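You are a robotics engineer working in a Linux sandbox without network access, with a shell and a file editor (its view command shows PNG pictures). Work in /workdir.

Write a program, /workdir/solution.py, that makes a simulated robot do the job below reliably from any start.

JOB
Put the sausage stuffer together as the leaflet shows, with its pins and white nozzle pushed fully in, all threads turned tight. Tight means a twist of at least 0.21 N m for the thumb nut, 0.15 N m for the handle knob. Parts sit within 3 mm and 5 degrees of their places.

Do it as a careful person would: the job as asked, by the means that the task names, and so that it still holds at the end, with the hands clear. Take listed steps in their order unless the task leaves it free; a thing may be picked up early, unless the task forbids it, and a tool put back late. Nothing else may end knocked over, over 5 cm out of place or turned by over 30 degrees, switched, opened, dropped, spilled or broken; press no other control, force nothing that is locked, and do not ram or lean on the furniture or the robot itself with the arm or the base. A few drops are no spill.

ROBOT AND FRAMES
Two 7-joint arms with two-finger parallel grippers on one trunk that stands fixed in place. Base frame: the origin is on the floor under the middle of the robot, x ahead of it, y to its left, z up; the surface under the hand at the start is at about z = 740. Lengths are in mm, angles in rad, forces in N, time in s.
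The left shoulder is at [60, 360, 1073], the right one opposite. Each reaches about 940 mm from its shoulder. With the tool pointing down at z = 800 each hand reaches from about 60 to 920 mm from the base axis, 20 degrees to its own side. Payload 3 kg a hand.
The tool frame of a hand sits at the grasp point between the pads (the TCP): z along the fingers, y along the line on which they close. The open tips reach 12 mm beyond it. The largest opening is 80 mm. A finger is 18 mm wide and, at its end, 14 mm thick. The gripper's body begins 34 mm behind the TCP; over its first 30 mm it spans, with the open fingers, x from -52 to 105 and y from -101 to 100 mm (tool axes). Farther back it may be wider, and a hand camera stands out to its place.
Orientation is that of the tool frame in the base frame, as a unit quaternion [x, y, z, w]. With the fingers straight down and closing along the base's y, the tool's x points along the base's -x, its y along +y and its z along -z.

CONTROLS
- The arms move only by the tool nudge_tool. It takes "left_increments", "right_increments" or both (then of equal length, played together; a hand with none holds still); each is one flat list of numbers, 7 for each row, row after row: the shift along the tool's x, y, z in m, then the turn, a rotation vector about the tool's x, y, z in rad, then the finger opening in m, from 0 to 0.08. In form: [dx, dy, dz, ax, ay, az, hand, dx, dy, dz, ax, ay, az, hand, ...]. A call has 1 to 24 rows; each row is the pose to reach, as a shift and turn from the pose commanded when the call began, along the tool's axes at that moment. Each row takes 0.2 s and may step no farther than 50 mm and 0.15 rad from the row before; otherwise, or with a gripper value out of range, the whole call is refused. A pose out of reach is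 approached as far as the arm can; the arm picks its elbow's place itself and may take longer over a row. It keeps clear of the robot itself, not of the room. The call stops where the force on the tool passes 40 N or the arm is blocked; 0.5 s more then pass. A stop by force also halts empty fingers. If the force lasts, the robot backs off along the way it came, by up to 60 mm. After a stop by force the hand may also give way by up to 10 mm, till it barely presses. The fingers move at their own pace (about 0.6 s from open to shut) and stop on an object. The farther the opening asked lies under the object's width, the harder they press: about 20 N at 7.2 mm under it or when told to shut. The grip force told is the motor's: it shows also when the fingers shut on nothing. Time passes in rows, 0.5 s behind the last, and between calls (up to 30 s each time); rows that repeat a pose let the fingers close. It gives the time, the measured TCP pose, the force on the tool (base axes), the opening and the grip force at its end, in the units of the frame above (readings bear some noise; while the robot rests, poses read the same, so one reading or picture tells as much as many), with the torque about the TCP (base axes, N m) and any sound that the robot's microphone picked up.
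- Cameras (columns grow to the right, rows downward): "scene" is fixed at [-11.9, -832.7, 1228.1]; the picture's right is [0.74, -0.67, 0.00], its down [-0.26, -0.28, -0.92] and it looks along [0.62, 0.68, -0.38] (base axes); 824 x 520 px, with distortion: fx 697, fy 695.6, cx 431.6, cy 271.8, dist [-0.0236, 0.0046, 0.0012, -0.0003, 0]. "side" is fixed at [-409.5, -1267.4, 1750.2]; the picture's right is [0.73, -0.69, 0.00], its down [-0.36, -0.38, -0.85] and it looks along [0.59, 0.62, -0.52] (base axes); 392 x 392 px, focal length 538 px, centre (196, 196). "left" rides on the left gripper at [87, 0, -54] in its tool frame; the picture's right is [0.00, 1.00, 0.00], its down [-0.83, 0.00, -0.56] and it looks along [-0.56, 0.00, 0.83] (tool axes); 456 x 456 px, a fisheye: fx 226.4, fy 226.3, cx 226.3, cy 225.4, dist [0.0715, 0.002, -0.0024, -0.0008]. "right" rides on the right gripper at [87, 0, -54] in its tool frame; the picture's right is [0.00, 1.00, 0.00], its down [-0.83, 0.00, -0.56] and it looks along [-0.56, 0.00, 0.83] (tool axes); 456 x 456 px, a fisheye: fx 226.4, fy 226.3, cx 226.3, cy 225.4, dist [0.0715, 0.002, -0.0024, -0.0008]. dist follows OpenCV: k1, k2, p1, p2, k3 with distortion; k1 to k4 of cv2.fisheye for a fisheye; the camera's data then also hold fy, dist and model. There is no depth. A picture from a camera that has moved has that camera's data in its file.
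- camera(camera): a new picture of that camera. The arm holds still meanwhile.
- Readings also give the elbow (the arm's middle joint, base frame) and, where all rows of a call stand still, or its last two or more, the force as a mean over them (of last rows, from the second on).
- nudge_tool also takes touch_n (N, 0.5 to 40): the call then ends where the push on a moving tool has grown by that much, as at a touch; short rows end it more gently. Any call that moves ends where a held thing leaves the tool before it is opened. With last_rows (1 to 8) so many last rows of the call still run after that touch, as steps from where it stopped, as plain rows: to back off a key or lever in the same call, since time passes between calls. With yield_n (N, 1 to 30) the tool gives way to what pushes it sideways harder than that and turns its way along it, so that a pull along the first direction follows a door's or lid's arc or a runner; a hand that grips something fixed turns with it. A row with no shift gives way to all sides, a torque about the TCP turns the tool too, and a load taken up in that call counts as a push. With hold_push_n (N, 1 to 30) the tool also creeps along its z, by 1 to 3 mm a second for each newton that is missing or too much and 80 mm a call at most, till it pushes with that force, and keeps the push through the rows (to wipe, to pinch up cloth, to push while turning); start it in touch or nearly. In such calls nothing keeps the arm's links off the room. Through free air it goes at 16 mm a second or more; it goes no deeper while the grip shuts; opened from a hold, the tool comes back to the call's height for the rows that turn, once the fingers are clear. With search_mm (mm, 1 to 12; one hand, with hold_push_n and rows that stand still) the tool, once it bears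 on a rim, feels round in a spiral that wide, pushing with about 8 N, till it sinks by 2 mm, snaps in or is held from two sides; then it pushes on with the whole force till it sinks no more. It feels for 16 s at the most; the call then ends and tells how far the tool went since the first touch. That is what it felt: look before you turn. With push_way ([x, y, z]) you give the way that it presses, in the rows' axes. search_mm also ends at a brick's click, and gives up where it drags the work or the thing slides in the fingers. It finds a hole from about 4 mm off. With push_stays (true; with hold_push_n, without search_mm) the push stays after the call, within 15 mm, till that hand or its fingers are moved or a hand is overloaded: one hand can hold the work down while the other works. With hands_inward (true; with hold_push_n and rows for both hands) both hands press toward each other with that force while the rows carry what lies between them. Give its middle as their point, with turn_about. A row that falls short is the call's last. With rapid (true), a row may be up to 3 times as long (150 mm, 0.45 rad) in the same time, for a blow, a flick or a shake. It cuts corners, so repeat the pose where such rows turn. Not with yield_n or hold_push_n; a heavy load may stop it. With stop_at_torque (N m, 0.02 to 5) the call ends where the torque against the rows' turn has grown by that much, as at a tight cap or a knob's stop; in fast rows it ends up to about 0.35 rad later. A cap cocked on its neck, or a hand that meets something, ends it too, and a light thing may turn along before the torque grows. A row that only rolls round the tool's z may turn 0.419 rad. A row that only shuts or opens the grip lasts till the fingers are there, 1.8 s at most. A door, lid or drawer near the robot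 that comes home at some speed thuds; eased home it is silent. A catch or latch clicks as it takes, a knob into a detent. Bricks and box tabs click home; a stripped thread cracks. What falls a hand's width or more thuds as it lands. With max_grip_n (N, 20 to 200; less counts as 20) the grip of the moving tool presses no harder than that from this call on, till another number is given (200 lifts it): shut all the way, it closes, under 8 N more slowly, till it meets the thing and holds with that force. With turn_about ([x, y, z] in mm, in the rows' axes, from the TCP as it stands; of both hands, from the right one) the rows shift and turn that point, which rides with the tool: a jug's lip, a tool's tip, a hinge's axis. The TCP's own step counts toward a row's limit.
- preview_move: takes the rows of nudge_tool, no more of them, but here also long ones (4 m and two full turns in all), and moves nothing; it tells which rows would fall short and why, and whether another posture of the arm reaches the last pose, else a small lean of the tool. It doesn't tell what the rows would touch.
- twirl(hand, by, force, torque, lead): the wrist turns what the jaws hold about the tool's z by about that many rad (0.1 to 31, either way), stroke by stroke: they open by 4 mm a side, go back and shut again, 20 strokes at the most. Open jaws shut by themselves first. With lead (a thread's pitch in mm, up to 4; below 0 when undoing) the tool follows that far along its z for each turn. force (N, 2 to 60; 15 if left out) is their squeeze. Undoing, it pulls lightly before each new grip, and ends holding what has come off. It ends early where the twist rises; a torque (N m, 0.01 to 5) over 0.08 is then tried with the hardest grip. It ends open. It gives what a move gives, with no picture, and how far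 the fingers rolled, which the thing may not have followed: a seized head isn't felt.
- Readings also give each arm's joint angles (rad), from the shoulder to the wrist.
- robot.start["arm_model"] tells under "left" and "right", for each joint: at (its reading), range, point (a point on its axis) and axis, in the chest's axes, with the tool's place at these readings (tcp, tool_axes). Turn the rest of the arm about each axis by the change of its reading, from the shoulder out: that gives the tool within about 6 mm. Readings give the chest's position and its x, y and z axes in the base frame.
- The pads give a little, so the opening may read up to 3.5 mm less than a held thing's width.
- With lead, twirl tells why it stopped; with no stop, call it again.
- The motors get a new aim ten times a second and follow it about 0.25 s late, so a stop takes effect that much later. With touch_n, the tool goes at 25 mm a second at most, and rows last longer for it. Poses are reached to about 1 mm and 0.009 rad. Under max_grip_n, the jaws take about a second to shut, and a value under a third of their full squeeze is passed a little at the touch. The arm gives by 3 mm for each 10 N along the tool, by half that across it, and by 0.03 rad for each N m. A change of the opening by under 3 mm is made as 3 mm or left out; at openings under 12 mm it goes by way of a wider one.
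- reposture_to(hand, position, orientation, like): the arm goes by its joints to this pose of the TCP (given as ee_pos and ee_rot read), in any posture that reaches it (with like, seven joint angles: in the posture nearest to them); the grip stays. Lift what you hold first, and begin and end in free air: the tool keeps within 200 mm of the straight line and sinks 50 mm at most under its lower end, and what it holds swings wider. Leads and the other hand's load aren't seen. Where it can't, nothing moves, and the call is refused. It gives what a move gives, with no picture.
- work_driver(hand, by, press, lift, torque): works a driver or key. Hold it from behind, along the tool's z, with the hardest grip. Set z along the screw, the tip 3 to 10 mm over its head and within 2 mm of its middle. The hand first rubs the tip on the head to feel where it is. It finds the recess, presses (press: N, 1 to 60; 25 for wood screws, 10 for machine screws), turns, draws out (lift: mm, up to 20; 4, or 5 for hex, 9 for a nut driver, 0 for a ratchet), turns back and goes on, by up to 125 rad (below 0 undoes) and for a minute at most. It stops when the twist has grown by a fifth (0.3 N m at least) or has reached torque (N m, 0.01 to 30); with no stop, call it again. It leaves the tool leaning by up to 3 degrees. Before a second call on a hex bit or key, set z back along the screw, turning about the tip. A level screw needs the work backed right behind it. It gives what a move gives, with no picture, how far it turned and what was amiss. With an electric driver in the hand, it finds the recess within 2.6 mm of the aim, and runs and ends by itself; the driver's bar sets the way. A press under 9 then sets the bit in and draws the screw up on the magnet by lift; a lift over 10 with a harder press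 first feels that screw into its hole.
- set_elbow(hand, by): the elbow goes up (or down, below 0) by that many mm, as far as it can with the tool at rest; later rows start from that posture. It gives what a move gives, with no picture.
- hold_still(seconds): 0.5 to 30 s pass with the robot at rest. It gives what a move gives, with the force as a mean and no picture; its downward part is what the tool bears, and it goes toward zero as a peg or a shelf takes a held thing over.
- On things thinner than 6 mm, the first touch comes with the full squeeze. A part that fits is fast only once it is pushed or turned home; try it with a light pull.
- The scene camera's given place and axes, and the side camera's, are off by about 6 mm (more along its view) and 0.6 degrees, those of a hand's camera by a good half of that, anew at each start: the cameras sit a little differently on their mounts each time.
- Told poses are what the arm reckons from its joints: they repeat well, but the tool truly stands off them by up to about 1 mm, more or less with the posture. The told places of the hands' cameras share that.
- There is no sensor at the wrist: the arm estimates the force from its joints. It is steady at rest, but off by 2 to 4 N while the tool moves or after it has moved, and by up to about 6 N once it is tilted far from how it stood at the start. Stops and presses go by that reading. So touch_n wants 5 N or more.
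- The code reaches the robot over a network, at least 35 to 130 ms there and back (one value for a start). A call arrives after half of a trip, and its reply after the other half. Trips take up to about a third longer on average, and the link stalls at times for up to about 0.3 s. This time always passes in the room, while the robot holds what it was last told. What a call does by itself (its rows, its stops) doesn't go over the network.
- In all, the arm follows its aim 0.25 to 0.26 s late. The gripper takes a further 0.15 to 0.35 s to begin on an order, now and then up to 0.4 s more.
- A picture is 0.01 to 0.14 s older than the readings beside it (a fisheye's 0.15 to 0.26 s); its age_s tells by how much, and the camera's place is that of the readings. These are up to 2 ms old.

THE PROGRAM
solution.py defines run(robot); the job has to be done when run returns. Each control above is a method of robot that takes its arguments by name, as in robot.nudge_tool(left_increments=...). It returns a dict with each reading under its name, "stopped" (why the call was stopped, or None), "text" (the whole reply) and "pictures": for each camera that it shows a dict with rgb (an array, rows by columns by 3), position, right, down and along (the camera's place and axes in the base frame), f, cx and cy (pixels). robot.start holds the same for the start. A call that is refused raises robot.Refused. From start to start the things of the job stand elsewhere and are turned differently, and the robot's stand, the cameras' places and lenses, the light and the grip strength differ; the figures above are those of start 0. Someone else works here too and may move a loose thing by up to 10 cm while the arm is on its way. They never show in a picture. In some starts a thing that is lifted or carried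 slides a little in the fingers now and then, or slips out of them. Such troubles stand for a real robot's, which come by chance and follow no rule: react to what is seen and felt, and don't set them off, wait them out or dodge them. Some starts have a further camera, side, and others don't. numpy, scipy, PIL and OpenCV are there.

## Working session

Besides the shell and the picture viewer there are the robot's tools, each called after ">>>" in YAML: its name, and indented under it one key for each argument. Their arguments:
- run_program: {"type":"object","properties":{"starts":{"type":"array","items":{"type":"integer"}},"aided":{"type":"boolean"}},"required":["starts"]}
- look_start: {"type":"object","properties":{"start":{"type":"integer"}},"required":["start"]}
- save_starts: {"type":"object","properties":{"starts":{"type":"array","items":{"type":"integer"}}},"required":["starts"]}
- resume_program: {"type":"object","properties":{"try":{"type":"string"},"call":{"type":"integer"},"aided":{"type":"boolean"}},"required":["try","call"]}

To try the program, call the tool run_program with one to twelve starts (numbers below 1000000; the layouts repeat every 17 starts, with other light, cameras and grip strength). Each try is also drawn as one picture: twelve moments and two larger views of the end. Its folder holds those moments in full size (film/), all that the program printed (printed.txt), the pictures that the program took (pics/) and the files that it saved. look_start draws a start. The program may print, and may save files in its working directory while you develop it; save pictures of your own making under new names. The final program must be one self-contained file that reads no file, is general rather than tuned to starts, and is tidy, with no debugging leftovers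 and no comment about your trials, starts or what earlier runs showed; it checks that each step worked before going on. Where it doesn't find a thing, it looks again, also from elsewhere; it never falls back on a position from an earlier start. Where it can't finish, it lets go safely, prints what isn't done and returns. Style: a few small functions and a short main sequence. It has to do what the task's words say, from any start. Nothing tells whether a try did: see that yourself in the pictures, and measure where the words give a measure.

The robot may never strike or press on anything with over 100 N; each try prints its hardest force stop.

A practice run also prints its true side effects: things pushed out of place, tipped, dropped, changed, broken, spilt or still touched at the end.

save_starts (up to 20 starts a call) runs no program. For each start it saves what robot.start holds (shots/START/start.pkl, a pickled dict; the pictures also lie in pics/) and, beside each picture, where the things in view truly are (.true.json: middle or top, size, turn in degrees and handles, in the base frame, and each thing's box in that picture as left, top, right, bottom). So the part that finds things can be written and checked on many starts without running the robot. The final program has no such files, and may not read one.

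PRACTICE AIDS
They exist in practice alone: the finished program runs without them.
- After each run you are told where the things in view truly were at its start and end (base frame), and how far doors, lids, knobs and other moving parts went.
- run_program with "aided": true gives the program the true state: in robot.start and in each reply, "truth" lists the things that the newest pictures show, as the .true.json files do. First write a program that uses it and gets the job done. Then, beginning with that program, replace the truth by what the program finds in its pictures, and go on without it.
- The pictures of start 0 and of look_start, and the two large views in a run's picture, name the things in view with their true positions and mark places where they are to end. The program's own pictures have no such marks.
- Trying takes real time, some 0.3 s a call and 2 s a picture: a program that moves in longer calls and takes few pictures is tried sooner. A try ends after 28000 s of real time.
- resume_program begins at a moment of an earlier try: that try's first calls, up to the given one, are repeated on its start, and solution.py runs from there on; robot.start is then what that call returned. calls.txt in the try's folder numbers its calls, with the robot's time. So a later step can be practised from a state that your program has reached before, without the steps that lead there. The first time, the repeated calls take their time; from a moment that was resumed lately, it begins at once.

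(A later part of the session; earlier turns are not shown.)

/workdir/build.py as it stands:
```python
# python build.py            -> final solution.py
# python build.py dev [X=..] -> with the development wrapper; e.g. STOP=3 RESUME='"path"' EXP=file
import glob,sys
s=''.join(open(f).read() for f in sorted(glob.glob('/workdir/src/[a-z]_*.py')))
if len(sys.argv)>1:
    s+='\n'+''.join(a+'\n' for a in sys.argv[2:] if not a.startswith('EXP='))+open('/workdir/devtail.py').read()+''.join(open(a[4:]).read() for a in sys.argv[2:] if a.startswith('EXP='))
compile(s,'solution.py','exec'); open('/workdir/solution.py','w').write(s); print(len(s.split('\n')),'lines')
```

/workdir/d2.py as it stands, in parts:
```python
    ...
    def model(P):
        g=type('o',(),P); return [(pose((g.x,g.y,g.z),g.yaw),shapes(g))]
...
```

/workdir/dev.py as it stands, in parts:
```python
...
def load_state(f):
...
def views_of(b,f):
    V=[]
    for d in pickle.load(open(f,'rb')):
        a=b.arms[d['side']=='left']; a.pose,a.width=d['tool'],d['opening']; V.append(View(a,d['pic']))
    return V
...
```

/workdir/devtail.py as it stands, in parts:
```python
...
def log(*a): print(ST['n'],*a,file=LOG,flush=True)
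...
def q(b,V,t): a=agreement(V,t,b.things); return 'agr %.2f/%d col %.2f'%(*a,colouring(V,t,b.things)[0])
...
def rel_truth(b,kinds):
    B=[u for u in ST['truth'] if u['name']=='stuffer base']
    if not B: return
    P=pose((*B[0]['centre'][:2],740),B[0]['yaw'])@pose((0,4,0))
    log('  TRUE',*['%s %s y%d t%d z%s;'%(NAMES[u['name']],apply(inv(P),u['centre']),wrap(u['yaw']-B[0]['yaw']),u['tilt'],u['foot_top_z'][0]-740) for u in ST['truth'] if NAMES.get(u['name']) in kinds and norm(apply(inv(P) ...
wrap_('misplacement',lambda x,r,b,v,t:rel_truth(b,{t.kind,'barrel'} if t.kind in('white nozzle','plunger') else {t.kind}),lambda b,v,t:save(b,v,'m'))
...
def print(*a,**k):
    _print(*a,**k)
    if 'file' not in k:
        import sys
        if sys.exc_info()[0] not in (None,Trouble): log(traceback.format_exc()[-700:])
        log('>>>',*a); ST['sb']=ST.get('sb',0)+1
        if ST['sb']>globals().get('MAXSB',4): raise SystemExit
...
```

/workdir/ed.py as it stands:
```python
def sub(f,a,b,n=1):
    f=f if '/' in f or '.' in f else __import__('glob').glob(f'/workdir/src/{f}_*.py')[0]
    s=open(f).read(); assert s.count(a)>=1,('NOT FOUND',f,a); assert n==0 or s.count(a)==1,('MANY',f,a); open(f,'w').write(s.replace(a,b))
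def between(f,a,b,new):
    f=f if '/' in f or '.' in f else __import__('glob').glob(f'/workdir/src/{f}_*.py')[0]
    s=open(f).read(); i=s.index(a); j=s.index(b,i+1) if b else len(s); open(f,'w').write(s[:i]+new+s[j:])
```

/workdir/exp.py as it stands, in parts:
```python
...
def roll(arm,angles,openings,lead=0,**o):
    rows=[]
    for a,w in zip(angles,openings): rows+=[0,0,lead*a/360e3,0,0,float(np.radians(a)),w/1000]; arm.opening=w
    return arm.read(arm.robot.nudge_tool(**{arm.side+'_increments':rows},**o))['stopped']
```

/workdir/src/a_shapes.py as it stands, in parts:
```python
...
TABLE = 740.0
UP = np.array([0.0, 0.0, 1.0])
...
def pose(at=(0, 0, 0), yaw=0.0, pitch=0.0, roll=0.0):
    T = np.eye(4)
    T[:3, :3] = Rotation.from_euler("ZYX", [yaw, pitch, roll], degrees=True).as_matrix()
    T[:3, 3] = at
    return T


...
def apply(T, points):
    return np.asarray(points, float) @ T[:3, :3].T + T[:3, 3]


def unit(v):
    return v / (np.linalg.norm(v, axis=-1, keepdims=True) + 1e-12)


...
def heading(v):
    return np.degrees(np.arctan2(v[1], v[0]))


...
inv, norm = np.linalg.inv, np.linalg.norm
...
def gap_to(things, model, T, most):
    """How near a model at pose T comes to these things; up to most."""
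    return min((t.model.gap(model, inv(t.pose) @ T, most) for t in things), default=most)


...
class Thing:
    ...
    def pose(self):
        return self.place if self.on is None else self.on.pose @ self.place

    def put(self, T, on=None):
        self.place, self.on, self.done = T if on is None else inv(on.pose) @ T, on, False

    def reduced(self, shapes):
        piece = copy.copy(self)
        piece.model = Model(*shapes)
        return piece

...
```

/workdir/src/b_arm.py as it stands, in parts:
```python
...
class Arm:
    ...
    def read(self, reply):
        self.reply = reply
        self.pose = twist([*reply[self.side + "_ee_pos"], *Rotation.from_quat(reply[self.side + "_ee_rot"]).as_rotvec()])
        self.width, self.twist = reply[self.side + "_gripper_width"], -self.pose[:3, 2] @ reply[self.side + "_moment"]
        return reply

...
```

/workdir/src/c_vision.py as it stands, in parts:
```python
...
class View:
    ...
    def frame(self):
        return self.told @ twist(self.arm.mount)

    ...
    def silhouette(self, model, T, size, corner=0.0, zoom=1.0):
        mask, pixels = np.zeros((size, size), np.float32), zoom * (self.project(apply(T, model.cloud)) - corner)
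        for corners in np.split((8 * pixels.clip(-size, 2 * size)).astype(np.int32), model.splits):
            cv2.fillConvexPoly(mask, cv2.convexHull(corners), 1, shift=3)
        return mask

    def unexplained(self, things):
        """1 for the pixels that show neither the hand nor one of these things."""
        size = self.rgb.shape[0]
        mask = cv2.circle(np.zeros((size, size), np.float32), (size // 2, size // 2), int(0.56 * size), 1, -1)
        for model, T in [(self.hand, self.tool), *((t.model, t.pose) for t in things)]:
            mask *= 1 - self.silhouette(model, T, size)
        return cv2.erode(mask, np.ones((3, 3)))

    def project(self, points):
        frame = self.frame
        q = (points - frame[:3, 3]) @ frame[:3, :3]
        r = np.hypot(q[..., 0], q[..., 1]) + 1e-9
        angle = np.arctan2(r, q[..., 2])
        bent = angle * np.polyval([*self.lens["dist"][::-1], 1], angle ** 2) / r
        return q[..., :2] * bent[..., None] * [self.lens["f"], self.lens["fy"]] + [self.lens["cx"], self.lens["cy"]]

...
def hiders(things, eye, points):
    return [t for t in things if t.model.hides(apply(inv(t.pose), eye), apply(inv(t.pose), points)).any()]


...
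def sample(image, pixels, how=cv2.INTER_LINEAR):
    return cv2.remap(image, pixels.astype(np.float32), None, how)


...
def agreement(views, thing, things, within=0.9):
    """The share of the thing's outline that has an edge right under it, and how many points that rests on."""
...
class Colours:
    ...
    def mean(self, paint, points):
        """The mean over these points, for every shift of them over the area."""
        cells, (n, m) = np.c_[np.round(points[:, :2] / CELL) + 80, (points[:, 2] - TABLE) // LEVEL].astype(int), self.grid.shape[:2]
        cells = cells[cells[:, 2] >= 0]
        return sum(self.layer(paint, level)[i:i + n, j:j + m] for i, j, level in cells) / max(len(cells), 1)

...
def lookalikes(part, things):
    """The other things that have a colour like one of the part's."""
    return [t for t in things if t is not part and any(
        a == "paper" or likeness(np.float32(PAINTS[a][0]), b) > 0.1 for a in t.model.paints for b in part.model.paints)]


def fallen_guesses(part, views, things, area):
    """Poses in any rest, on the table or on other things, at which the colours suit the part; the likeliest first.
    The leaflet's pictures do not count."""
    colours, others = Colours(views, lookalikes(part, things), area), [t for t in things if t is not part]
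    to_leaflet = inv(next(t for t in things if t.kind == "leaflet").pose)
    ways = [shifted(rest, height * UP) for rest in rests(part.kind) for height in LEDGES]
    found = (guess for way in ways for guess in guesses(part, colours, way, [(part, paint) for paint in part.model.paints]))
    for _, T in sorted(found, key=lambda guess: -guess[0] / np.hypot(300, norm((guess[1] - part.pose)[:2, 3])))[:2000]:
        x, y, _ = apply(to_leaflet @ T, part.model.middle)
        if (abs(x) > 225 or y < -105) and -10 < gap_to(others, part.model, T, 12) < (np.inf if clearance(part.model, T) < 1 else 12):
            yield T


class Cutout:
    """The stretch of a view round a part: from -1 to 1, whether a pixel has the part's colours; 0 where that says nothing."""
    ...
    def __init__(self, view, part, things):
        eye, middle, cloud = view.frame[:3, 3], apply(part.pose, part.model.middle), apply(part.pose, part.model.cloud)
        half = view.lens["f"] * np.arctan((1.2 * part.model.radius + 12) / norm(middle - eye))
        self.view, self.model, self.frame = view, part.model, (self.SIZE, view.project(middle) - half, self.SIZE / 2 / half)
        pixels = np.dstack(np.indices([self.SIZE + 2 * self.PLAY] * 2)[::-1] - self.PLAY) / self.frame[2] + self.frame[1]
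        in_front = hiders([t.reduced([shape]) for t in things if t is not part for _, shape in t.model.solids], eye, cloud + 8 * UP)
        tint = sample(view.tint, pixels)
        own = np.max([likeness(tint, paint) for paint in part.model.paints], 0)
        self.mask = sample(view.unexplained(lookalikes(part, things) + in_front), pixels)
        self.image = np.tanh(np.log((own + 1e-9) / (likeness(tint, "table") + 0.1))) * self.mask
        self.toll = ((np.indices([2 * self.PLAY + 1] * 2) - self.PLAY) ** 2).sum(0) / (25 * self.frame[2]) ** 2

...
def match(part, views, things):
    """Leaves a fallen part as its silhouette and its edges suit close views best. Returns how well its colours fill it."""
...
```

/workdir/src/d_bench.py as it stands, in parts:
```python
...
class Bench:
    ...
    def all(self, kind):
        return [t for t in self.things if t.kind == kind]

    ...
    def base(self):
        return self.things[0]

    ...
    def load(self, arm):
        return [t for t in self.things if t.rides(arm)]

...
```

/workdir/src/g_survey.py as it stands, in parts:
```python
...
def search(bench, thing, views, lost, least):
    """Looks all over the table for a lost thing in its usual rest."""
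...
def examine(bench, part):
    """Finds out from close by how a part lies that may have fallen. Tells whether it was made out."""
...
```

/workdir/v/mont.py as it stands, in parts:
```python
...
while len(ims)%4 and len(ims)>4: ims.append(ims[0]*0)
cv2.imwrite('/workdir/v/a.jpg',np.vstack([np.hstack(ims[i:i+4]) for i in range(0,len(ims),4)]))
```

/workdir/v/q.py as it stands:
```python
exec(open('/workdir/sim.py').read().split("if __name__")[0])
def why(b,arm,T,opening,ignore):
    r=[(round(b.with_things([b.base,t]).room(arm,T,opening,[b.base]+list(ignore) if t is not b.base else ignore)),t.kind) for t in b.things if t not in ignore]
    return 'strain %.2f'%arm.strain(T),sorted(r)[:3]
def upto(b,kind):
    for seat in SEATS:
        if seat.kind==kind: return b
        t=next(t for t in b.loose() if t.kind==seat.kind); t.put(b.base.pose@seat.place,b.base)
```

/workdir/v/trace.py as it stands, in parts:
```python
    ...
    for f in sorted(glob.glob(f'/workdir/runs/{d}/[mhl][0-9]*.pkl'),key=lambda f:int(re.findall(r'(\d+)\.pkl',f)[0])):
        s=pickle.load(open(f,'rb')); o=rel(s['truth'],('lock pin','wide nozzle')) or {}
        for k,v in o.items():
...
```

```bash
cd /workdir && export OMP_NUM_THREADS=1 && grep -c "examine.*fill" runs/06[57]*/log.txt | grep -v ":0" | tr '\n' ' '; cat > v/t23.py <<'EOF'
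exec(open('/workdir/v/q.py').read())
import re
J=[(d,l) for d in sorted(glob.glob('/workdir/runs/06[57]_*')) for l in open(d+'/log.txt') if 'examine' in l and 'fill' in l]
t00=time.time()
for d,l in J[int(sys.argv[1])::2]:
    if time.time()-t00>480: break
    n=int(l.split()[0]); m=re.search(r'examine (.*) (True|False) at \[(.*?)\]',l); kind=m[1]; at=np.array(m[3].split(),float)
    try: b=load_state(f'{d}/e{n}.pkl'); V=views_of(b,f'{d}/iv{n}.pkl')
    except Exception as e: continue
    TR=pickle.load(open(f'{d}/iv{n}.pkl','rb'))[0]['truth']
    t=min(b.all(kind),key=lambda t:norm(apply(t.pose,t.model.middle)-at)); t0=time.time()
    r=match(t,V,b.things); c=apply(t.pose,t.model.middle)
    U=[u for u in TR if NAMES.get(u['name'])==kind]; u=min(U,key=lambda u:norm(c-u['centre'])) if U else None
    print(d[-11:],n,kind,m[2],'old',re.search(r'fill \S+ agr \S+',l)[0],'err',(re.search(r'true-est (\[.*?\])',l) or [0,''])[1],'| new %.2f agr %.2f'%(r,agreement(V,t,b.things)[0]),u and (np.round(u['centre']-c),u['tilt']),'tip %.0f'%np.degrees(np.arccos(t.pose[2,2])),'%.0fs'%(time.time()-t0),flush=True)
EOF
python build.py >/dev/null; (python v/t23.py 0 > /tmp/a0.txt 2>&1 & python v/t23.py 1 > /tmp/a1.txt 2>&1; wait); sort /tmp/a0.txt /tmp/a1.txt | sed 's/array//; s/  */ /g' | cut -c1-170
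```

```text
runs/065_start39/log.txt:1 runs/065_start41/log.txt:1 runs/065_start43/log.txt:3 runs/065_start45/log.txt:32 runs/065_start46/log.txt:10 runs/065_start47/log.txt:4 runs/065_start49/log.txt:23 runs/065_start50/log.txt:4 runs/067_start51/log.txt:1 runs/067_start53/log.txt:5 runs/067_start55/log.txt:3 runs/067_start58/log.txt:3 runs/067_start59/log.txt:9 runs/067_start61/log.txt:10 runs/067_start62/log.txt:8 065_start39 124 handle True old fill 0.57 agr 0.61/558 err [-1.0 -0.0 0.0] | new 0.57 agr 0.61 (([-1., -0., 0.]), 0) tip 0 2s
065_start41 716 handle False old fill 0.08 agr 0.48/622 err [ 1.0 -0.0 0.0] | new 0.08 agr 0.48 (([ 1., -0., 0.]), 0) tip 0 2s
065_start43 353 barrel False old fill 0.05 agr 0.47/1266 err [-0.0 1.0 -0.0] | new 0.05 agr 0.52 (([-0., 0., -0.]), 0) tip 0 5s
065_start43 787 knob False old fill 0.00 agr 0.28/529 err [-61.0 101.0 57.0] | new 0.05 agr 0.30 (([-89., 53., 233.]), 0) tip 0 4s
065_start43 799 knob False old fill 0.00 agr 0.24/419 err [-33.0 -19.0 55.0] | new 0.00 agr 0.25 (([ -4., -67., 171.]), 0) tip 90 5s
065_start45 1035 knob False old fill 0.00 agr 0.20/436 err [-17.0 -54.0 55.0] | new 0.00 agr 0.00 (([ 1., -8., 233.]), 0) tip 180 3s
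065_start45 1046 knob True old fill 0.47 agr 0.39/269 err [-19.0 90.0 53.0] | new 0.77 agr 0.33 (([-19., 63., 34.]), 0) tip 9 8s
065_start45 1093 knob False old fill 0.00 agr 0.21/436 err [-17.0 -54.0 55.0] | new 0.00 agr 0.25 (([-59., -44., 233.]), 0) tip 180 6s
065_start45 1104 knob True old fill -0.04 agr 0.57/7 err [-14.0 34.0 233.0] | new 0.03 agr 0.31 (([ 32., 17., 231.]), 0) tip 90 7s
065_start45 1143 knob False old fill -0.03 agr 0.20/435 err [-17.0 -54.0 55.0] | new 0.00 agr 0.24 (([-46., -90., 231.]), 0) tip 90 6s
065_start45 1154 knob False old fill 0.02 agr 0.30/352 err [-33.0 46.0 55.0] | new 0.02 agr 0.35 (([-32., 87., 178.]), 0) tip 90 11s
065_start45 1192 knob False old fill 0.00 agr 0.33/335 err [-73.0 78.0 103.0] | new 0.00 agr 0.36 (([-77., 68., 233.]), 0) tip 180 7s
065_start45 1204 knob False old fill 0.00 agr 0.17/273 err [-137.0 -66.0 231.0] | new 0.00 agr 0.30 (([-76., 40., 231.]), 0) tip 90 7s
065_start45 1267 knob True old fill 1.05 agr 0.30/248 err [-19.0 -12.0 58.0] | new 1.04 agr 0.29 (([-23., -14., 44.]), 0) tip 1 10s
065_start45 1304 knob False old fill 0.00 agr 0.20/437 err [-17.0 -54.0 55.0] | new 0.00 agr 0.33 (([ 6., -14., 61.]), 0) tip 1 6s
065_start45 1315 knob False old fill 0.09 agr 0.29/324 err [-33.0 46.0 55.0] | new 0.09 agr 0.40 (([-88., 21., 230.]), 0) tip 62 8s
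065_start45 1353 knob False old fill 0.01 agr 0.29/357 err [-57.0 -18.0 103.0] | new 0.01 agr 0.24 (([-55., 74., 231.]), 0) tip 90 11s
065_start45 1364 knob False old fill 0.14 agr 0.30/333 err [-73.0 78.0 103.0] | new 0.03 agr 0.32 (([-74., 65., 233.]), 0) tip 180 6s
065_start45 1403 knob False old fill 0.00 agr 0.19/249 err [-137.0 -62.0 231.0] | new 0.00 agr 0.19 (([-94., -19., 231.]), 0) tip 90 3s
065_start45 1415 knob False old fill 0.00 agr 0.27/471 err [-141.0 178.0 231.0] | new 0.00 agr 0.31 (([-220., 236., 231.]), 0) tip 90 3s
065_start45 1454 knob False old fill 0.00 agr 0.21/436 err [-17.0 -54.0 55.0] | new 0.00 agr 0.26 (([ 5., -20., 56.]), 0) tip 89 7s
065_start45 1465 knob False old fill 0.08 agr 0.27/370 err [-37.0 46.0 55.0] | new 0.78 agr 0.38 (([-13., 22., 11.]), 0) tip 61 11s
065_start45 1504 knob False old fill 0.00 agr 0.21/282 err [-141.0 -70.0 231.0] | new 0.00 agr 0.20 (([ -95., -104., 231.]), 0) tip 90 2s
065_start45 1514 knob False old fill 0.00 agr 0.26/341 err [-73.0 82.0 103.0] | new 0.13 agr 0.48 (([-78., 71., 233.]), 0) tip 0 6s
065_start45 1552 knob False old fill 0.00 agr 0.28/500 err [-141.0 174.0 231.0] | new 0.00 agr 0.29 (([-155., 141., 223.]), 0) tip 90 4s
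065_start45 1565 knob False old fill 0.00 agr 0.28/409 err [ -33.0 -206.0 199.0] | new 0.00 agr 0.32 (([ -38., -147., 233.]), 0) tip 0 7s
065_start45 749 knob False old fill 0.00 agr 0.19/437 err [-17.0 -54.0 55.0] | new 0.00 agr 0.00 (([ 1., -12., 233.]), 0) tip 0 3s
065_start45 760 knob True old fill 0.50 agr 0.00/0 err [-21.0 -2.0 233.0] | new 0.02 agr 0.33 (([21., 41., 42.]), 0) tip 6 6s
065_start45 800 knob True old fill 0.84 agr 0.28/251 err [-19.0 -14.0 57.0] | new 1.09 agr 0.28 (([-23., -15., 54.]), 0) tip 1 9s
065_start45 836 knob False old fill 0.00 agr 0.20/428 err [-17.0 -54.0 55.0] | new 0.00 agr 0.28 (([-22., -24., 51.]), 0) tip 79 7s
065_start45 847 knob True old fill -0.07 agr 0.53/10 err [-16.0 38.0 233.0] | new -0.00 agr 0.30 (([-66., 39., 107.]), 0) tip 174 5s
065_start45 886 knob False old fill 0.00 agr 0.20/436 err [-17.0 -54.0 55.0] | new 0.00 agr 0.00 (([ 1., -8., 233.]), 0) tip 180 3s
065_start45 897 knob False old fill 0.00 agr 0.27/351 err [-33.0 46.0 55.0] | new -0.01 agr 0.48 (([-55., 40., 231.]), 0) tip 90 7s
065_start45 935 knob False old fill 0.03 agr 0.28/359 err [-57.0 -18.0 103.0] | new 0.03 agr 0.30 (([-62., 67., 231.]), 0) tip 90 9s
065_start45 947 knob False old fill 0.00 agr 0.34/334 err [-73.0 78.0 103.0] | new 0.00 agr 0.36 (([-79., 66., 233.]), 0) tip 180 7s
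065_start45 984 knob False old fill -0.08 agr 0.17/273 err [-137.0 -66.0 231.0] | new 0.00 agr 0.20 (([-47., -20., 212.]), 0) tip 89 8s
065_start45 996 knob False old fill 0.01 agr 0.31/434 err [-137.0 174.0 231.0] | new 0.03 agr 0.33 (([-85., 81., 219.]), 0) tip 54 7s
065_start46 1020 handle False old fill 0.04 agr 0.23/502 err [-1.0 -3.0 0.0] | new 0.03 agr 0.45 (([-3., 1., 0.]), 0) tip 0 2s
065_start46 1059 handle False old fill 0.04 agr 0.21/502 err [-1.0 2.0 0.0] | new 0.04 agr 0.38 (([-3., 0., 0.]), 0) tip 0 2s
065_start46 1214 handle False old fill 0.05 agr 0.25/502 err [-0.0 -3.0 0.0] | new 0.04 agr 0.35 (([-2., 1., 0.]), 0) tip 0 2s
065_start46 1254 handle False old fill 0.02 agr 0.31/502 err [-0.0 2.0 0.0] | new 0.03 agr 0.38 (([-2., 1., 0.]), 0) tip 0 3s
065_start46 1409 handle False old fill 0.03 agr 0.37/502 err [-0.0 -2.0 0.0] | new 0.02 agr 0.38 (([0., 1., 0.]), 0) tip 0 3s
065_start46 1448 handle False old fill -0.00 agr 0.36/502 err [-1.0 1.0 0.0] | new 0.00 agr 0.37 (([-1., 1., 0.]), 0) tip 0 3s
065_start46 1604 handle False old fill 0.04 agr 0.34/502 err [-1.0 -3.0 0.0] | new 0.03 agr 0.41 (([-2., -0., 0.]), 0) tip 0 2s
065_start46 252 pin True old fill 0.58 agr 0.36/439 err [0.0 1.0 0.0] | new 0.58 agr 0.37 (([0., 0., 0.]), 0) tip 90 5s
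065_start46 827 handle False old fill 0.03 agr 0.11/502 err [-1.0 -2.0 0.0] | new 0.02 agr 0.31 (([-3., 1., 0.]), 0) tip 0 3s
065_start46 866 handle False old fill 0.03 agr 0.21/502 err [0.0 1.0 0.0] | new 0.03 agr 0.34 (([-2., 2., 0.]), 0) tip 0 2s
065_start47 304 pin True old fill 0.49 agr 0.52/434 err [0.0 1.0 0.0] | new 0.49 agr 0.52 (([0., 1., 0.]), 0) tip 90 2s
065_start47 826 knob True old fill 0.86 agr 0.59/268 err [0.0 0.0 0.0] | new 0.87 agr 0.60 (([0., 0., 0.]), 0) tip 0 2s
065_start47 905 knob True old fill 0.85 agr 0.58/221 err [0.0 0.0 0.0] | new 0.85 agr 0.58 (([0., 0., 0.]), 0) tip 0 2s
065_start47 981 knob True old fill 0.77 agr 0.40/383 err [1.0 0.0 0.0] | new 0.77 agr 0.40 (([1., 0., 0.]), 0) tip 0 1s
065_start49 1207 nut True old fill 0.71 agr 0.47/394 err [-1.0 -1.0 0.0] | new 0.71 agr 0.47 (([-1., -1., 0.]), 0) tip 0 3s
065_start49 1280 nut True old fill 0.72 agr 0.36/409 err [ 1.0 -1.0 -0.0] | new 0.73 agr 0.35 (([-1., 1., -0.]), 90) tip 90 4s
065_start49 1291 nut True old fill 0.72 agr 0.47/398 err [-1.0 -1.0 0.0] | new 0.72 agr 0.47 (([-1., -1., 0.]), 0) tip 0 3s
065_start49 1349 nut True old fill 0.75 agr 0.41/405 err [-0.0 -1.0 -0.0] | new 0.76 agr 0.41 (([-0., -1., -0.]), 90) tip 90 12s
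065_start49 1360 nut True old fill 0.72 agr 0.44/393 err [-1.0 -1.0 0.0] | new 0.72 agr 0.44 (([-1., -1., 0.]), 0) tip 0 3s
065_start49 1410 nut True old fill 0.77 agr 0.41/389 err [-1.0 1.0 -0.0] | new 0.78 agr 0.41 (([-1., 1., -0.]), 90) tip 90 10s
065_start49 1421 nut True old fill 0.70 agr 0.46/396 err [-1.0 -1.0 0.0] | new 0.70 agr 0.47 (([-1., -1., 0.]), 0) tip 0 3s
065_start49 1475 nut True old fill 0.73 agr 0.31/396 err [-1.0 -1.0 0.0] | new 0.73 agr 0.31 (([-1., -1., 0.]), 180) tip 180 3s
065_start49 1488 nut True old fill 0.77 agr 0.38/410 err [ 2.0 -2.0 -0.0] | new 0.78 agr 0.44 (([-1., 1., -0.]), 90) tip 90 5s
065_start49 1535 nut True old fill 0.76 agr 0.41/409 err [-2.0 -1.0 -0.0] | new 0.76 agr 0.40 (([-2., -1., -0.]), 90) tip 90 4s
065_start49 1546 nut True old fill 0.71 agr 0.30/397 err [-1.0 -1.0 0.0] | new 0.71 agr 0.30 (([-1., -1., 0.]), 180) tip 180 3s
065_start49 589 nut True old fill 0.74 agr 0.31/395 err [-2.0 -3.0 1.0] | new 0.74 agr 0.31 (([-2., -3., 1.]), 176) tip 180 3s
065_start49 619 nut True old fill 0.72 agr 0.44/451 err [-0.0 -1.0 0.0] | new 0.72 agr 0.43 (([-0., -1., 0.]), 0) tip 0 3s
065_start49 675 nut True old fill 0.75 agr 0.45/353 err [-0.0 -0.0 0.0] | new 0.75 agr 0.45 (([-0., -1., 0.]), 0) tip 0 3s
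065_start49 686 nut True old fill 0.70 agr 0.45/393 err [-1.0 -1.0 0.0] | new 0.70 agr 0.45 (([-1., -1., 0.]), 0) tip 0 3s
065_start49 744 nut True old fill 0.76 agr 0.44/386 err [-1.0 0.0 -1.0] | new 0.76 agr 0.44 (([-1., 0., -1.]), 51) tip 51 3s
065_start49 755 nut True old fill 0.71 agr 0.43/395 err [-1.0 -0.0 0.0] | new 0.71 agr 0.43 (([-1., -0., 0.]), 0) tip 0 3s
065_start49 807 nut True old fill 0.81 agr 0.43/387 err [-2.0 -0.0 -1.0] | new 0.80 agr 0.43 (([-2., -0., -1.]), 51) tip 51 3s
065_start49 818 nut True old fill 0.71 agr 0.45/393 err [-1.0 -1.0 0.0] | new 0.72 agr 0.45 (([-1., -1., 0.]), 0) tip 0 3s
065_start49 851 nut True old fill 0.77 agr 0.47/400 err [1.0 0.0 0.0] | new 0.77 agr 0.47 (([1., 0., 0.]), 0) tip 0 3s
065_start49 924 nut True old fill 0.74 agr 0.46/403 err [-2.0 -0.0 -1.0] | new 0.75 agr 0.46 (([-2., -0., -1.]), 51) tip 51 5s
065_start49 936 nut True old fill 0.70 agr 0.44/393 err [-2.0 -0.0 0.0] | new 0.71 agr 0.45 (([-1., -1., 0.]), 0) tip 0 3s
065_start49 969 nut True old fill 0.78 agr 0.45/400 err [-1.0 1.0 0.0] | new 0.78 agr 0.45 (([-1., 1., 0.]), 0) tip 0 3s
065_start50 287 pin True old fill 0.62 agr 0.44/508 err [-3.0 1.0 0.0] | new 0.62 agr 0.44 (([-3., 1., 0.]), 0) tip 90 5s
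065_start50 325 pin True old fill 0.63 agr 0.56/423 err [-2.0 1.0 0.0] | new 0.62 agr 0.61 (([-1., 0., 0.]), 0) tip 90 6s
065_start50 807 knob False old fill 0.00 agr 0.25/393 err [-7.0 52.0 55.0] | new 0.00 agr 0.50 (([-21., 69., 231.]), 0) tip 90 6s
065_start50 819 knob False old fill 0.00 agr 0.27/294 err [ 5.0 -40.0 55.0] | new 0.00 agr 0.33 (([-41., -28., 102.]), 0) tip 170 7s
067_start51 307 pin True old fill 0.45 agr 0.42/441 err [0.0 0.0 0.0] | new 0.46 agr 0.42 (([0., 0., 0.]), 0) tip 90 4s
067_start53 1290 handle True old fill -0.08 agr 0.58/502 err [-1.0 -0.0 0.0] | new -0.08 agr 0.18 (([-1., 4., -5.]), 0) tip 90 3s
067_start53 363 pin True old fill 0.59 agr 0.36/441 err [-2.0 0.0 0.0] | new 0.61 agr 0.34 (([-1., 1., 0.]), 0) tip 90 2s
067_start53 404 pin True old fill 0.60 agr 0.35/442 err [-1.0 -2.0 0.0] | new 0.61 agr 0.34 (([-2., -1., 0.]), 0) tip 90 2s
067_start53 557 pin True old fill 0.65 agr 0.38/556 err [ 1.0 -0.0 1.0] | new 0.67 agr 0.38 (([ 1., -0., 1.]), 90) tip 90 2s
067_start53 597 pin True old fill 0.63 agr 0.31/461 err [-0.0 2.0 1.0] | new 0.63 agr 0.30 (([-1., 2., 1.]), 90) tip 90 2s
067_start55 258 pin True old fill 0.72 agr 0.58/374 err [0.0 1.0 0.0] | new 0.72 agr 0.58 (([0., 1., 0.]), 0) tip 90 6s
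067_start55 429 pin True old fill 0.44 agr 0.53/432 err [-1.0 1.0 0.0] | new 0.44 agr 0.53 (([-1., 1., 0.]), 0) tip 90 5s
067_start55 469 pin True old fill 0.61 agr 0.36/527 err [ 1.0 -1.0 0.0] | new 0.59 agr 0.27 (([-0., -4., 0.]), 0) tip 90 2s
067_start58 233 pin True old fill 0.44 agr 0.44/443 err [-1.0 1.0 0.0] | new 0.45 agr 0.45 (([-1., 1., 0.]), 0) tip 90 6s
067_start58 518 cover True old fill 0.78 agr 0.54/1173 err [0.0 0.0 0.0] | new 0.78 agr 0.54 (([0., 0., 0.]), 0) tip 0 5s
067_start58 574 cover True old fill 0.78 agr 0.49/1171 err [-1.0 -0.0 0.0] | new 0.78 agr 0.49 (([-1., -0., 0.]), 0) tip 0 5s
067_start59 310 pin False old fill 0.34 agr 0.25/470 err [0.0 0.0 1.0] | new 0.40 agr 0.41 (([-3., 2., -1.]), 90) tip 84 8s
067_start59 322 pin True old fill 0.81 agr 0.15/299 err [-186.0 222.0 -50.0] | new 0.00 agr 0.22 (([-228., 239., 17.]), 90) tip 90 3s
067_start59 396 pin True old fill 0.81 agr 0.15/366 err [-181.0 186.0 -34.0] | new 0.79 agr 0.32 (([-199., 201., -104.]), 2) tip 91 3s
067_start59 443 pin True old fill 0.98 agr 0.17/257 err [-209.0 187.0 -45.0] | new 0.76 agr 0.20 (([-180., 201., -102.]), 2) tip 109 3s
067_start59 490 pin True old fill 0.78 agr 0.18/419 err [-168.0 194.0 -50.0] | new 0.71 agr 0.21 (([-195., 202., -102.]), 2) tip 70 2s
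067_start59 538 pin True old fill 0.94 agr 0.12/216 err [-228.0 165.0 31.0] | new 0.72 agr 0.17 (([-198., 203., -97.]), 3) tip 90 2s
067_start59 585 pin True old fill 1.00 agr 0.17/434 err [-168.0 198.0 -39.0] | new 0.81 agr 0.15 (([-181., 183., -26.]), 3) tip 163 3s
067_start59 633 pin True old fill 0.73 agr 0.21/343 err [-173.0 196.0 -52.0] | new 0.65 agr 0.20 (([-201., 220., -97.]), 3) tip 67 3s
067_start59 681 pin True old fill 0.75 agr 0.21/411 err [-166.0 194.0 -52.0] | new 0.71 agr 0.23 (([-192., 201., -102.]), 3) tip 76 3s
067_start61 449 pin True old fill 0.61 agr 0.56/460 err [-0.0 -1.0 0.0] | new 0.61 agr 0.56 (([-0., -1., 0.]), 0) tip 90 2s
067_start61 500 pin False old fill 0.00 agr 0.22/334 err [-1.0 1.0 0.0] | new 0.00 agr 0.34 (([-4., 51., 16.]), 0) tip 90 5s
067_start61 513 pin True old fill 0.56 agr 0.16/132 err [-453.0 98.0 -6.0] | new 0.55 agr 0.19 (([-450., 101., -6.]), 0) tip 180 5s
067_start61 525 pin True old fill 0.61 agr 0.58/460 err [-0.0 -1.0 0.0] | new 0.61 agr 0.58 (([-0., -1., 0.]), 0) tip 90 2s
067_start61 620 pin True old fill 0.94 agr 0.20/85 err [-475.0 55.0 16.0] | new 0.86 agr 0.13 (([-460., 86., 16.]), 0) tip 90 1s
067_start61 661 pin True old fill 0.69 agr 0.21/87 err [-462.0 103.0 16.0] | new 0.84 agr 0.22 (([-583., 160., -6.]), 0) tip 180 6s
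067_start61 701 pin True old fill 0.92 agr 0.17/386 err [-400.0 127.0 -24.0] | new 0.57 agr 0.17 (([-430., 129., -40.]), 0) tip 90 7s
067_start61 741 pin True old fill 0.80 agr 0.13/132 err [-417.0 109.0 -6.0] | new 0.73 agr 0.16 (([-421., 107., -6.]), 0) tip 180 10s
067_start61 780 pin True old fill 0.83 agr 0.24/504 err [-400.0 130.0 -33.0] | new 0.43 agr 0.17 (([-430., 132., -40.]), 0) tip 90 2s
067_start61 821 pin True old fill 0.73 agr 0.17/131 err [-420.0 107.0 -6.0] | new 0.72 agr 0.15 (([-419., 109., -6.]), 0) tip 180 7s
067_start62 479 plunger True old fill 0.25 agr 0.57/985 err [ 0.0 1.0 -1.0] | new 0.26 agr 0.56 (([ 0., 1., -1.]), 100) tip 100 6s
067_start62 521 plunger True old fill 0.27 agr 0.56/980 err [ 0.0 1.0 -1.0] | new 0.27 agr 0.56 (([ 0., 1., -1.]), 100) tip 100 9s
067_start62 561 plunger True old fill 0.29 agr 0.55/980 err [-0.0 1.0 -1.0] | new 0.28 agr 0.55 (([-0., 1., -1.]), 100) tip 100 6s
067_start62 602 plunger True old fill 0.29 agr 0.53/982 err [-0.0 1.0 -1.0] | new 0.29 agr 0.53 (([-0., 1., -1.]), 100) tip 100 11s
067_start62 644 plunger True old fill 0.28 agr 0.55/982 err [ 0.0 1.0 -1.0] | new 0.28 agr 0.55 (([ 0., 1., -1.]), 100) tip 100 9s
067_start62 685 plunger True old fill 0.26 agr 0.58/982 err [ 0.0 1.0 -1.0] | new 0.26 agr 0.58 (([ 0., 1., -1.]), 100) tip 100 7s
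067_start62 725 plunger True old fill 0.29 agr 0.55/980 err [-0.0 1.0 -1.0] | new 0.28 agr 0.55 (([-0., 1., -1.]), 100) tip 100 7s
067_start62 767 plunger True old fill 0.28 agr 0.54/982 err [-0.0 1.0 -1.0] | new 0.28 agr 0.54 (([-0., 1., -1.]), 100) tip 100 10s
```

```bash
cd /workdir && export OMP_NUM_THREADS=1 && cat > v/t24.py <<'EOF'
exec(open('/workdir/v/q.py').read())
ims=[]
for d,n in (('067_start61',500),('067_start59',310)):
    d='/workdir/runs/'+d; b=load_state(f'{d}/e{n}.pkl'); V=views_of(b,f'{d}/iv{n}.pkl'); TR=pickle.load(open(f'{d}/iv{n}.pkl','rb'))[0]['truth']
    print([l for l in open(d+'/log.txt') if l.startswith(f'{n} ')])
    print([(u['centre'],u['yaw'],u['tilt'],u['foot_top_z']) for u in TR if u['name']=='lock pin'], b.base.pose[:3,3])
    t=[t for t in b.all('pin') if t in b.doubtful][-1]; print([apply(t.pose,t.model.middle) for t in b.all('pin')], t.on)
    u=min((u for u in TR if u['name']=='lock pin'),key=lambda u:norm(apply(t.pose,t.model.middle)-u['centre']))
    print('on base',apply(inv(b.base.pose),u['centre']))
    mid=np.array(u['centre'][:2]); G=list(itertools.islice(fallen_guesses(t,V,b.things,np.array([mid-50,mid+50])),400))
    print(len(G),[(apply(T,t.model.middle).round(),round(T[2,2],1),round(heading(T[:,2]))) for T in G[:6]])
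    t.put(G[0]); row=[]
    for v in V:
        c=Cutout(v,t,b.things); px=np.dstack(np.indices([160]*2)[::-1]-5)/c.frame[2]+c.frame[1]
        row+=[sample(v.rgb,px).astype(np.uint8)[...,::-1],np.dstack([(128+127*c.image).astype(np.uint8)]*3)]
    ims.append(np.hstack(row+[np.zeros((160,160,3),np.uint8)]*(6-len(row))))
cv2.imwrite('/workdir/v/a.jpg',cv2.resize(np.vstack(ims),None,fx=1.3,fy=1.3))
EOF
python v/t24.py
```

```text
['500   examine pin False at [546.1 -96.0 764.0] tip 90 fill 0.00 agr 0.22/334 col 0.37 true-est [-1.0  1.0  0.0] yaw -4.0 tilt 0\n']
[([457.0, 146.0, 748.0], 0.0, 0, [740.0, 756.0]), ([545.0, -95.0, 764.0], -4.0, 0, [756.0, 772.0])] [579.66 -26.79 742.48]
[array([546.08, -96.  , 764.  ]), array([456.88, 145.71, 748.  ])] None
on base [ 42.06 207.67   6.11]
139 [(array([407., 144., 770.]), np.float64(-1.0), 60), (array([407., 144., 770.]), np.float64(-1.0), 70), (array([407., 144., 770.]), np.float64(-1.0), 80), (array([407., 144., 770.]), np.float64(-1.0), -20), (array([407., 144., 770.]), np.float64(-1.0), 50), (array([407., 144., 770.]), np.float64(-1.0), -30)]
['310   examine pin False at [757.9 -36.0 764.0] tip 90 fill 0.34 agr 0.25/470 col 0.51 true-est [0.0 0.0 1.0] yaw 70.0 tilt 90\n']
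[([758.0, -36.0, 765.0], 70.0, 90, [756.0, 774.0]), ([491.0, 8.0, 748.0], -50.0, 0, [740.0, 756.0])] [ 780.27 -161.26  740.59]
[array([491.36,   6.78, 748.  ]), array([757.94, -36.  , 764.  ])] None
on base [-126.06  -17.02   24.51]
304 [(array([760., -34., 764.]), np.float64(0.0), -150), (array([788., -58., 748.]), np.float64(0.0), -140), (array([796., -54., 748.]), np.float64(0.0), -130), (array([744., -46., 786.]), np.float64(-1.0), 60), (array([744., -46., 786.]), np.float64(-1.0), 70), (array([760., -34., 764.]), np.float64(0.0), -160)]
```

View /workdir/v/a.jpg

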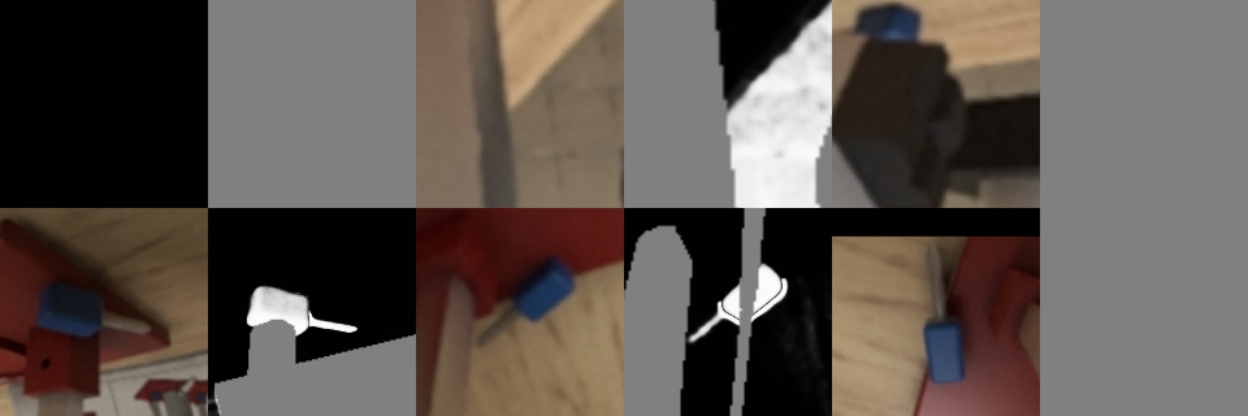

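```bash
cd /workdir && export OMP_NUM_THREADS=1 && cat > /tmp/e2.py <<'EOF'
exec(open('/workdir/ed.py').read())
between('c','    def silhouette(self','    def unexplained(','''    def silhouette(self, model, T, size, corner=0.0, zoom=1.0):
        mask = np.zeros((size, size), np.float32)
        for pixels in np.split(self.project(apply(T, model.cloud)), model.splits):
            ahead = pixels[norm(pixels / len(self.rgb) - 0.5, axis=1) < 0.8]
            if len(ahead):
                cv2.fillConvexPoly(mask, cv2.convexHull((8 * zoom * (ahead - corner)).astype(np.int32)), 1, shift=3)
        return mask

''')
EOF
python /tmp/e2.py; python build.py; sed -i "s/t=\[t for t in b.all('pin') if t in b.doubtful\]\[-1\]/t=max(b.all('pin'),key=lambda t:t.pose[2,3])/; s/    t.put(G\[0\]); row=\[\]/    r=match(t,V,b.things); print('match',r,apply(t.pose,t.model.middle)-u['centre']); t.put(G[0]); row=[]/" v/t24.py; python v/t24.py
```

```text
1961 lines
['500   examine pin False at [546.1 -96.0 764.0] tip 90 fill 0.00 agr 0.22/334 col 0.37 true-est [-1.0  1.0  0.0] yaw -4.0 tilt 0\n']
[([457.0, 146.0, 748.0], 0.0, 0, [740.0, 756.0]), ([545.0, -95.0, 764.0], -4.0, 0, [756.0, 772.0])] [579.66 -26.79 742.48]
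[array([546.08, -96.  , 764.  ]), array([456.88, 145.71, 748.  ])] None
on base [-73.53 -21.45  21.23]
400 [(array([ 555., -101.,  748.]), np.float64(0.0), -80), (array([547., -93., 764.]), np.float64(0.0), -90), (array([ 535., -101.,  946.]), np.float64(-1.0), -90), (array([ 535., -101.,  946.]), np.float64(-1.0), 80), (array([ 503., -101.,  946.]), np.float64(-1.0), 80), (array([ 503., -101.,  946.]), np.float64(-1.0), 70)]
match 7.046710807821881e-16 [-0.74  1.86  0.95]
['310   examine pin False at [757.9 -36.0 764.0] tip 90 fill 0.34 agr 0.25/470 col 0.51 true-est [0.0 0.0 1.0] yaw 70.0 tilt 90\n']
[([758.0, -36.0, 765.0], 70.0, 90, [756.0, 774.0]), ([491.0, 8.0, 748.0], -50.0, 0, [740.0, 756.0])] [ 780.27 -161.26  740.59]
[array([491.36,   6.78, 748.  ]), array([757.94, -36.  , 764.  ])] None
on base [-126.06  -17.02   24.51]
304 [(array([760., -34., 764.]), np.float64(0.0), -150), (array([788., -58., 748.]), np.float64(0.0), -140), (array([796., -54., 748.]), np.float64(0.0), -130), (array([744., -46., 786.]), np.float64(-1.0), 60), (array([744., -46., 786.]), np.float64(-1.0), 70), (array([760., -34., 764.]), np.float64(0.0), -160)]
match 0.39526961063539834 [ 2.74 -2.43  0.98]
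```

View /workdir/v/a.jpg

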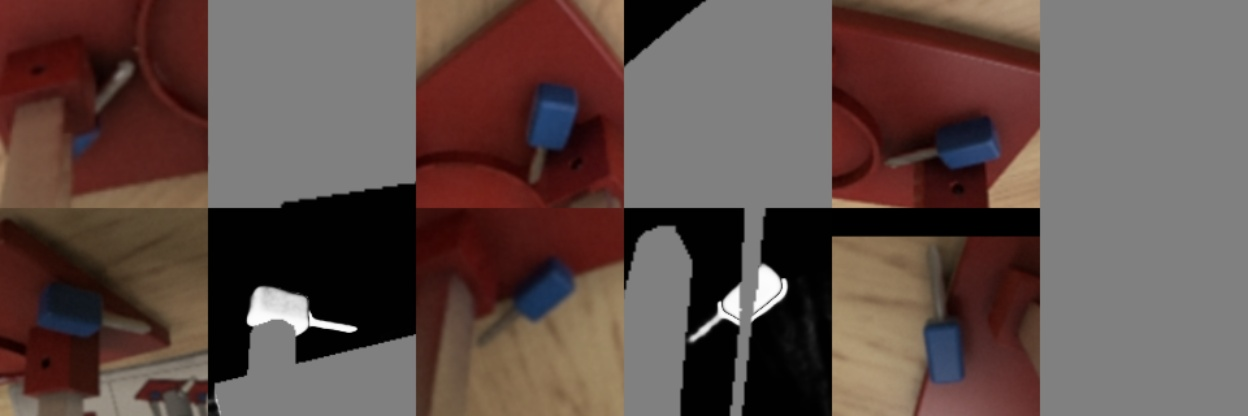

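```bash
cd /workdir && export OMP_NUM_THREADS=1 && python - <<'EOF'
exec(open('/workdir/ed.py').read())
sub('c','and -10 < gap_to(others, part.model, T, 12)','and -6 < gap_to(others, part.model, T, 12)')
EOF
python build.py; cat >> v/t24.py <<'EOF'
v=V[2]; c=Cutout(v,t,b.things); px=np.dstack(np.indices([160]*2)[::-1]-5)/c.frame[2]+c.frame[1]
print(v.frame[:3,3],[(o.kind,round(float(sample(v.unexplained([o]),px).mean()),2)) for o in b.things], sample(v.unexplained([]),px).mean())
print([ (o.kind,o.model.half) for o in hiders([o.reduced([s]) for o in b.things if o is not t for _,s in o.model.solids],v.frame[:3,3],apply(t.pose,t.model.cloud)+8*UP)],[o.kind for o in lookalikes(t,b.things)])
EOF
python v/t24.py 2>&1 | grep -v examine | cut -c1-600
```

```text
1961 lines
[([457.0, 146.0, 748.0], 0.0, 0, [740.0, 756.0]), ([545.0, -95.0, 764.0], -4.0, 0, [756.0, 772.0])] [579.66 -26.79 742.48]
[array([546.08, -96.  , 764.  ]), array([456.88, 145.71, 748.  ])] None
on base [-73.53 -21.45  21.23]
353 [(array([547., -93., 764.]), np.float64(0.0), -90), (array([ 535., -101.,  946.]), np.float64(-1.0), -90), (array([ 535., -101.,  946.]), np.float64(-1.0), 80), (array([ 503., -101.,  946.]), np.float64(-1.0), 80), (array([ 503., -101.,  946.]), np.float64(-1.0), 70), (array([ 535., -101.,  946.]), np.float64(-1.0), -80)]
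match 1.1368684223912509e-16 [-41.35  13.53 117.05]
[([758.0, -36.0, 765.0], 70.0, 90, [756.0, 774.0]), ([491.0, 8.0, 748.0], -50.0, 0, [740.0, 756.0])] [ 780.27 -161.26  740.59]
[array([491.36,   6.78, 748.  ]), array([757.94, -36.  , 764.  ])] None
on base [-126.06  -17.02   24.51]
199 [(array([760., -34., 764.]), np.float64(0.0), -150), (array([744., -46., 786.]), np.float64(-1.0), 60), (array([744., -46., 786.]), np.float64(-1.0), 70), (array([760., -34., 764.]), np.float64(0.0), -160), (array([740., -46., 786.]), np.float64(-1.0), -10), (array([760., -38., 764.]), np.float64(0.0), -140)]
match 0.39526961063539834 [ 2.74 -2.43  0.98]
[793.93 -30.03 937.58] [('base', 0.43), ('leaflet', 0.0), ('holder', 0.86), ('cover', 0.86), ('plunger', 0.86), ('barrel', 0.86), ('bar', 0.86), ('pin', 0.86), ('pin', 0.76), ('knob', 0.86), ('handle', 0.86), ('nut', 0.86), ('nut', 0.86), ('column', 0.86), ('column', 0.81), ('yellow nozzle', 0.86), ('white nozzle', 0.86)] 0.86328125
[] ['leaflet', 'plunger', 'barrel', 'pin', 'nut', 'nut', 'column', 'column', 'white nozzle']
```

```bash
cd /workdir && export OMP_NUM_THREADS=1 && cat > /tmp/e2.py <<'EOF'
exec(open('/workdir/ed.py').read())
between('c','    def silhouette(self','    def unexplained(','''    def silhouette(self, model, T, size, corner=0.0, zoom=1.0):
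        mask, frame = np.zeros((size, size), np.float32), self.frame
        for points in np.split(apply(T, model.cloud), model.splits):
            rays = unit(points - frame[:3, 3]) @ frame[:3, :3]
            ahead = rays[:, 2] > 0.15
            if ahead.any():
                hull = points[ahead][cv2.convexHull(np.float32(rays[ahead, :2] / rays[ahead, 2:]), returnPoints=False)[:, 0]]
                outline = self.project(np.linspace(hull, np.roll(hull, -1, 0), 6, False, axis=1)).reshape(-1, 2)
                cv2.fillPoly(mask, [(8 * zoom * (outline - corner)).astype(np.int32)], 1, shift=3)
        return mask

''')
sub('c','and -6 < gap_to(others, part.model, T, 12)','and -7 < gap_to(others, part.model, T, 12)')
sub('c','''        in_front = hiders([t.reduced([shape]) for t in things if t is not part for _, shape in t.model.solids], eye, cloud + 8 * UP)
''','''        pieces = [t.reduced([shape]) for t in things if t is not part for _, shape in t.model.solids]
        in_front = hiders(pieces, eye, np.maximum(cloud + 8 * UP, [-np.inf, -np.inf, TABLE + 22]))
''')
EOF
python /tmp/e2.py; python build.py; time python v/t24.py 2>&1 | grep "match\|leaflet" | cut -c1-200
```

```text
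1965 lines
match 0.5742685183720534 [ -5.29 -15.26  21.92]
match 0.4548001454312283 [ 1.44 -0.47  0.62]
[793.93 -30.03 937.58] [('base', 0.43), ('leaflet', 0.86), ('holder', 0.86), ('cover', 0.86), ('plunger', 0.86), ('barrel', 0.86), ('bar', 0.86), ('pin', 0.86), ('pin', 0.76), ('knob', 0.86), ('handle
[] ['leaflet', 'plunger', 'barrel', 'pin', 'nut', 'nut', 'column', 'column', 'white nozzle']
real	0m24.298s
user	0m23.993s
sys	0m0.112s
```

View /workdir/v/a.jpg

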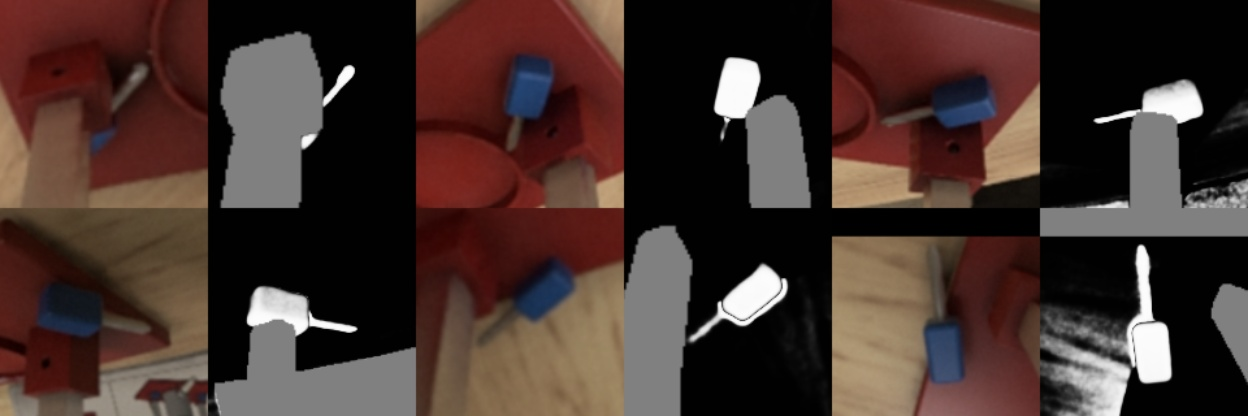

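```bash
cd /workdir && export OMP_NUM_THREADS=1 && cat > v/t25.py <<'EOF'
exec(open('/workdir/v/q.py').read())
d,n='/workdir/runs/067_start61',500
b=load_state(f'{d}/e{n}.pkl'); V=views_of(b,f'{d}/iv{n}.pkl'); t=max(b.all('pin'),key=lambda t:t.pose[2,3]); P=t.pose
_c=climb
def climb(r,T,m,ax):
    s,Q=_c(r,T,m,ax); print('from',apply(T,m).round(),'%.1f %.0f'%(T[2,2],heading(T[:,2])),'%.0f'%r(T),'to',apply(Q,m).round(),'%.1f %.0f'%(Q[2,2],heading(Q[:,2])),'%.0f'%s,'gap %.1f'%gap_to([o for o in b.things if o is not t],t.model,Q,12),'truth score %.0f'%r(P)); return s,Q
print(match(t,V,b.things),apply(t.pose,t.model.middle)); print(xyz(b.base.pose))
EOF
python v/t25.py
```

```text
from [ 536. -102.  770.] -1.0 -0 886 to [ 535. -104.  770.] -1.0 -6 935 gap -5.8 truth score 373
from [ 536. -102.  770.] -1.0 -10 883 to [ 535. -103.  770.] -1.0 0 942 gap -5.8 truth score 373
from [ 536. -102.  770.] -1.0 -60 865 to [ 534. -102.  770.] -1.0 -56 956 gap -5.8 truth score 373
from [ 540. -110.  786.] -1.0 20 1344 to [ 536. -106.  784.] -1.0 -89 1408 gap -5.2 truth score 373
from [ 540. -110.  786.] -1.0 10 1341 to [ 540. -110.  788.] -1.0 -88 1427 gap -1.4 truth score 373
from [528. -94. 764.] 0.0 -60 1341 to [529. -92. 768.] -0.2 -64 1401 gap -10.3 truth score 373
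from [524. -98. 764.] 0.0 -40 1193 to [526. -98. 774.] -0.2 -47 1332 gap -12.7 truth score 373
from [ 536. -102.  770.] -1.0 -0 886 to [ 536. -103.  786.] -0.9 -65 1447 gap -4.3 truth score 373
from [ 536. -102.  770.] -1.0 -10 883 to [ 536. -102.  784.] -0.9 -66 1444 gap -6.3 truth score 373
0.5742685183720534 [ 539.71 -110.26  785.92]
[579.66 -26.79 742.48  -0.19   0.12  46.82]
```

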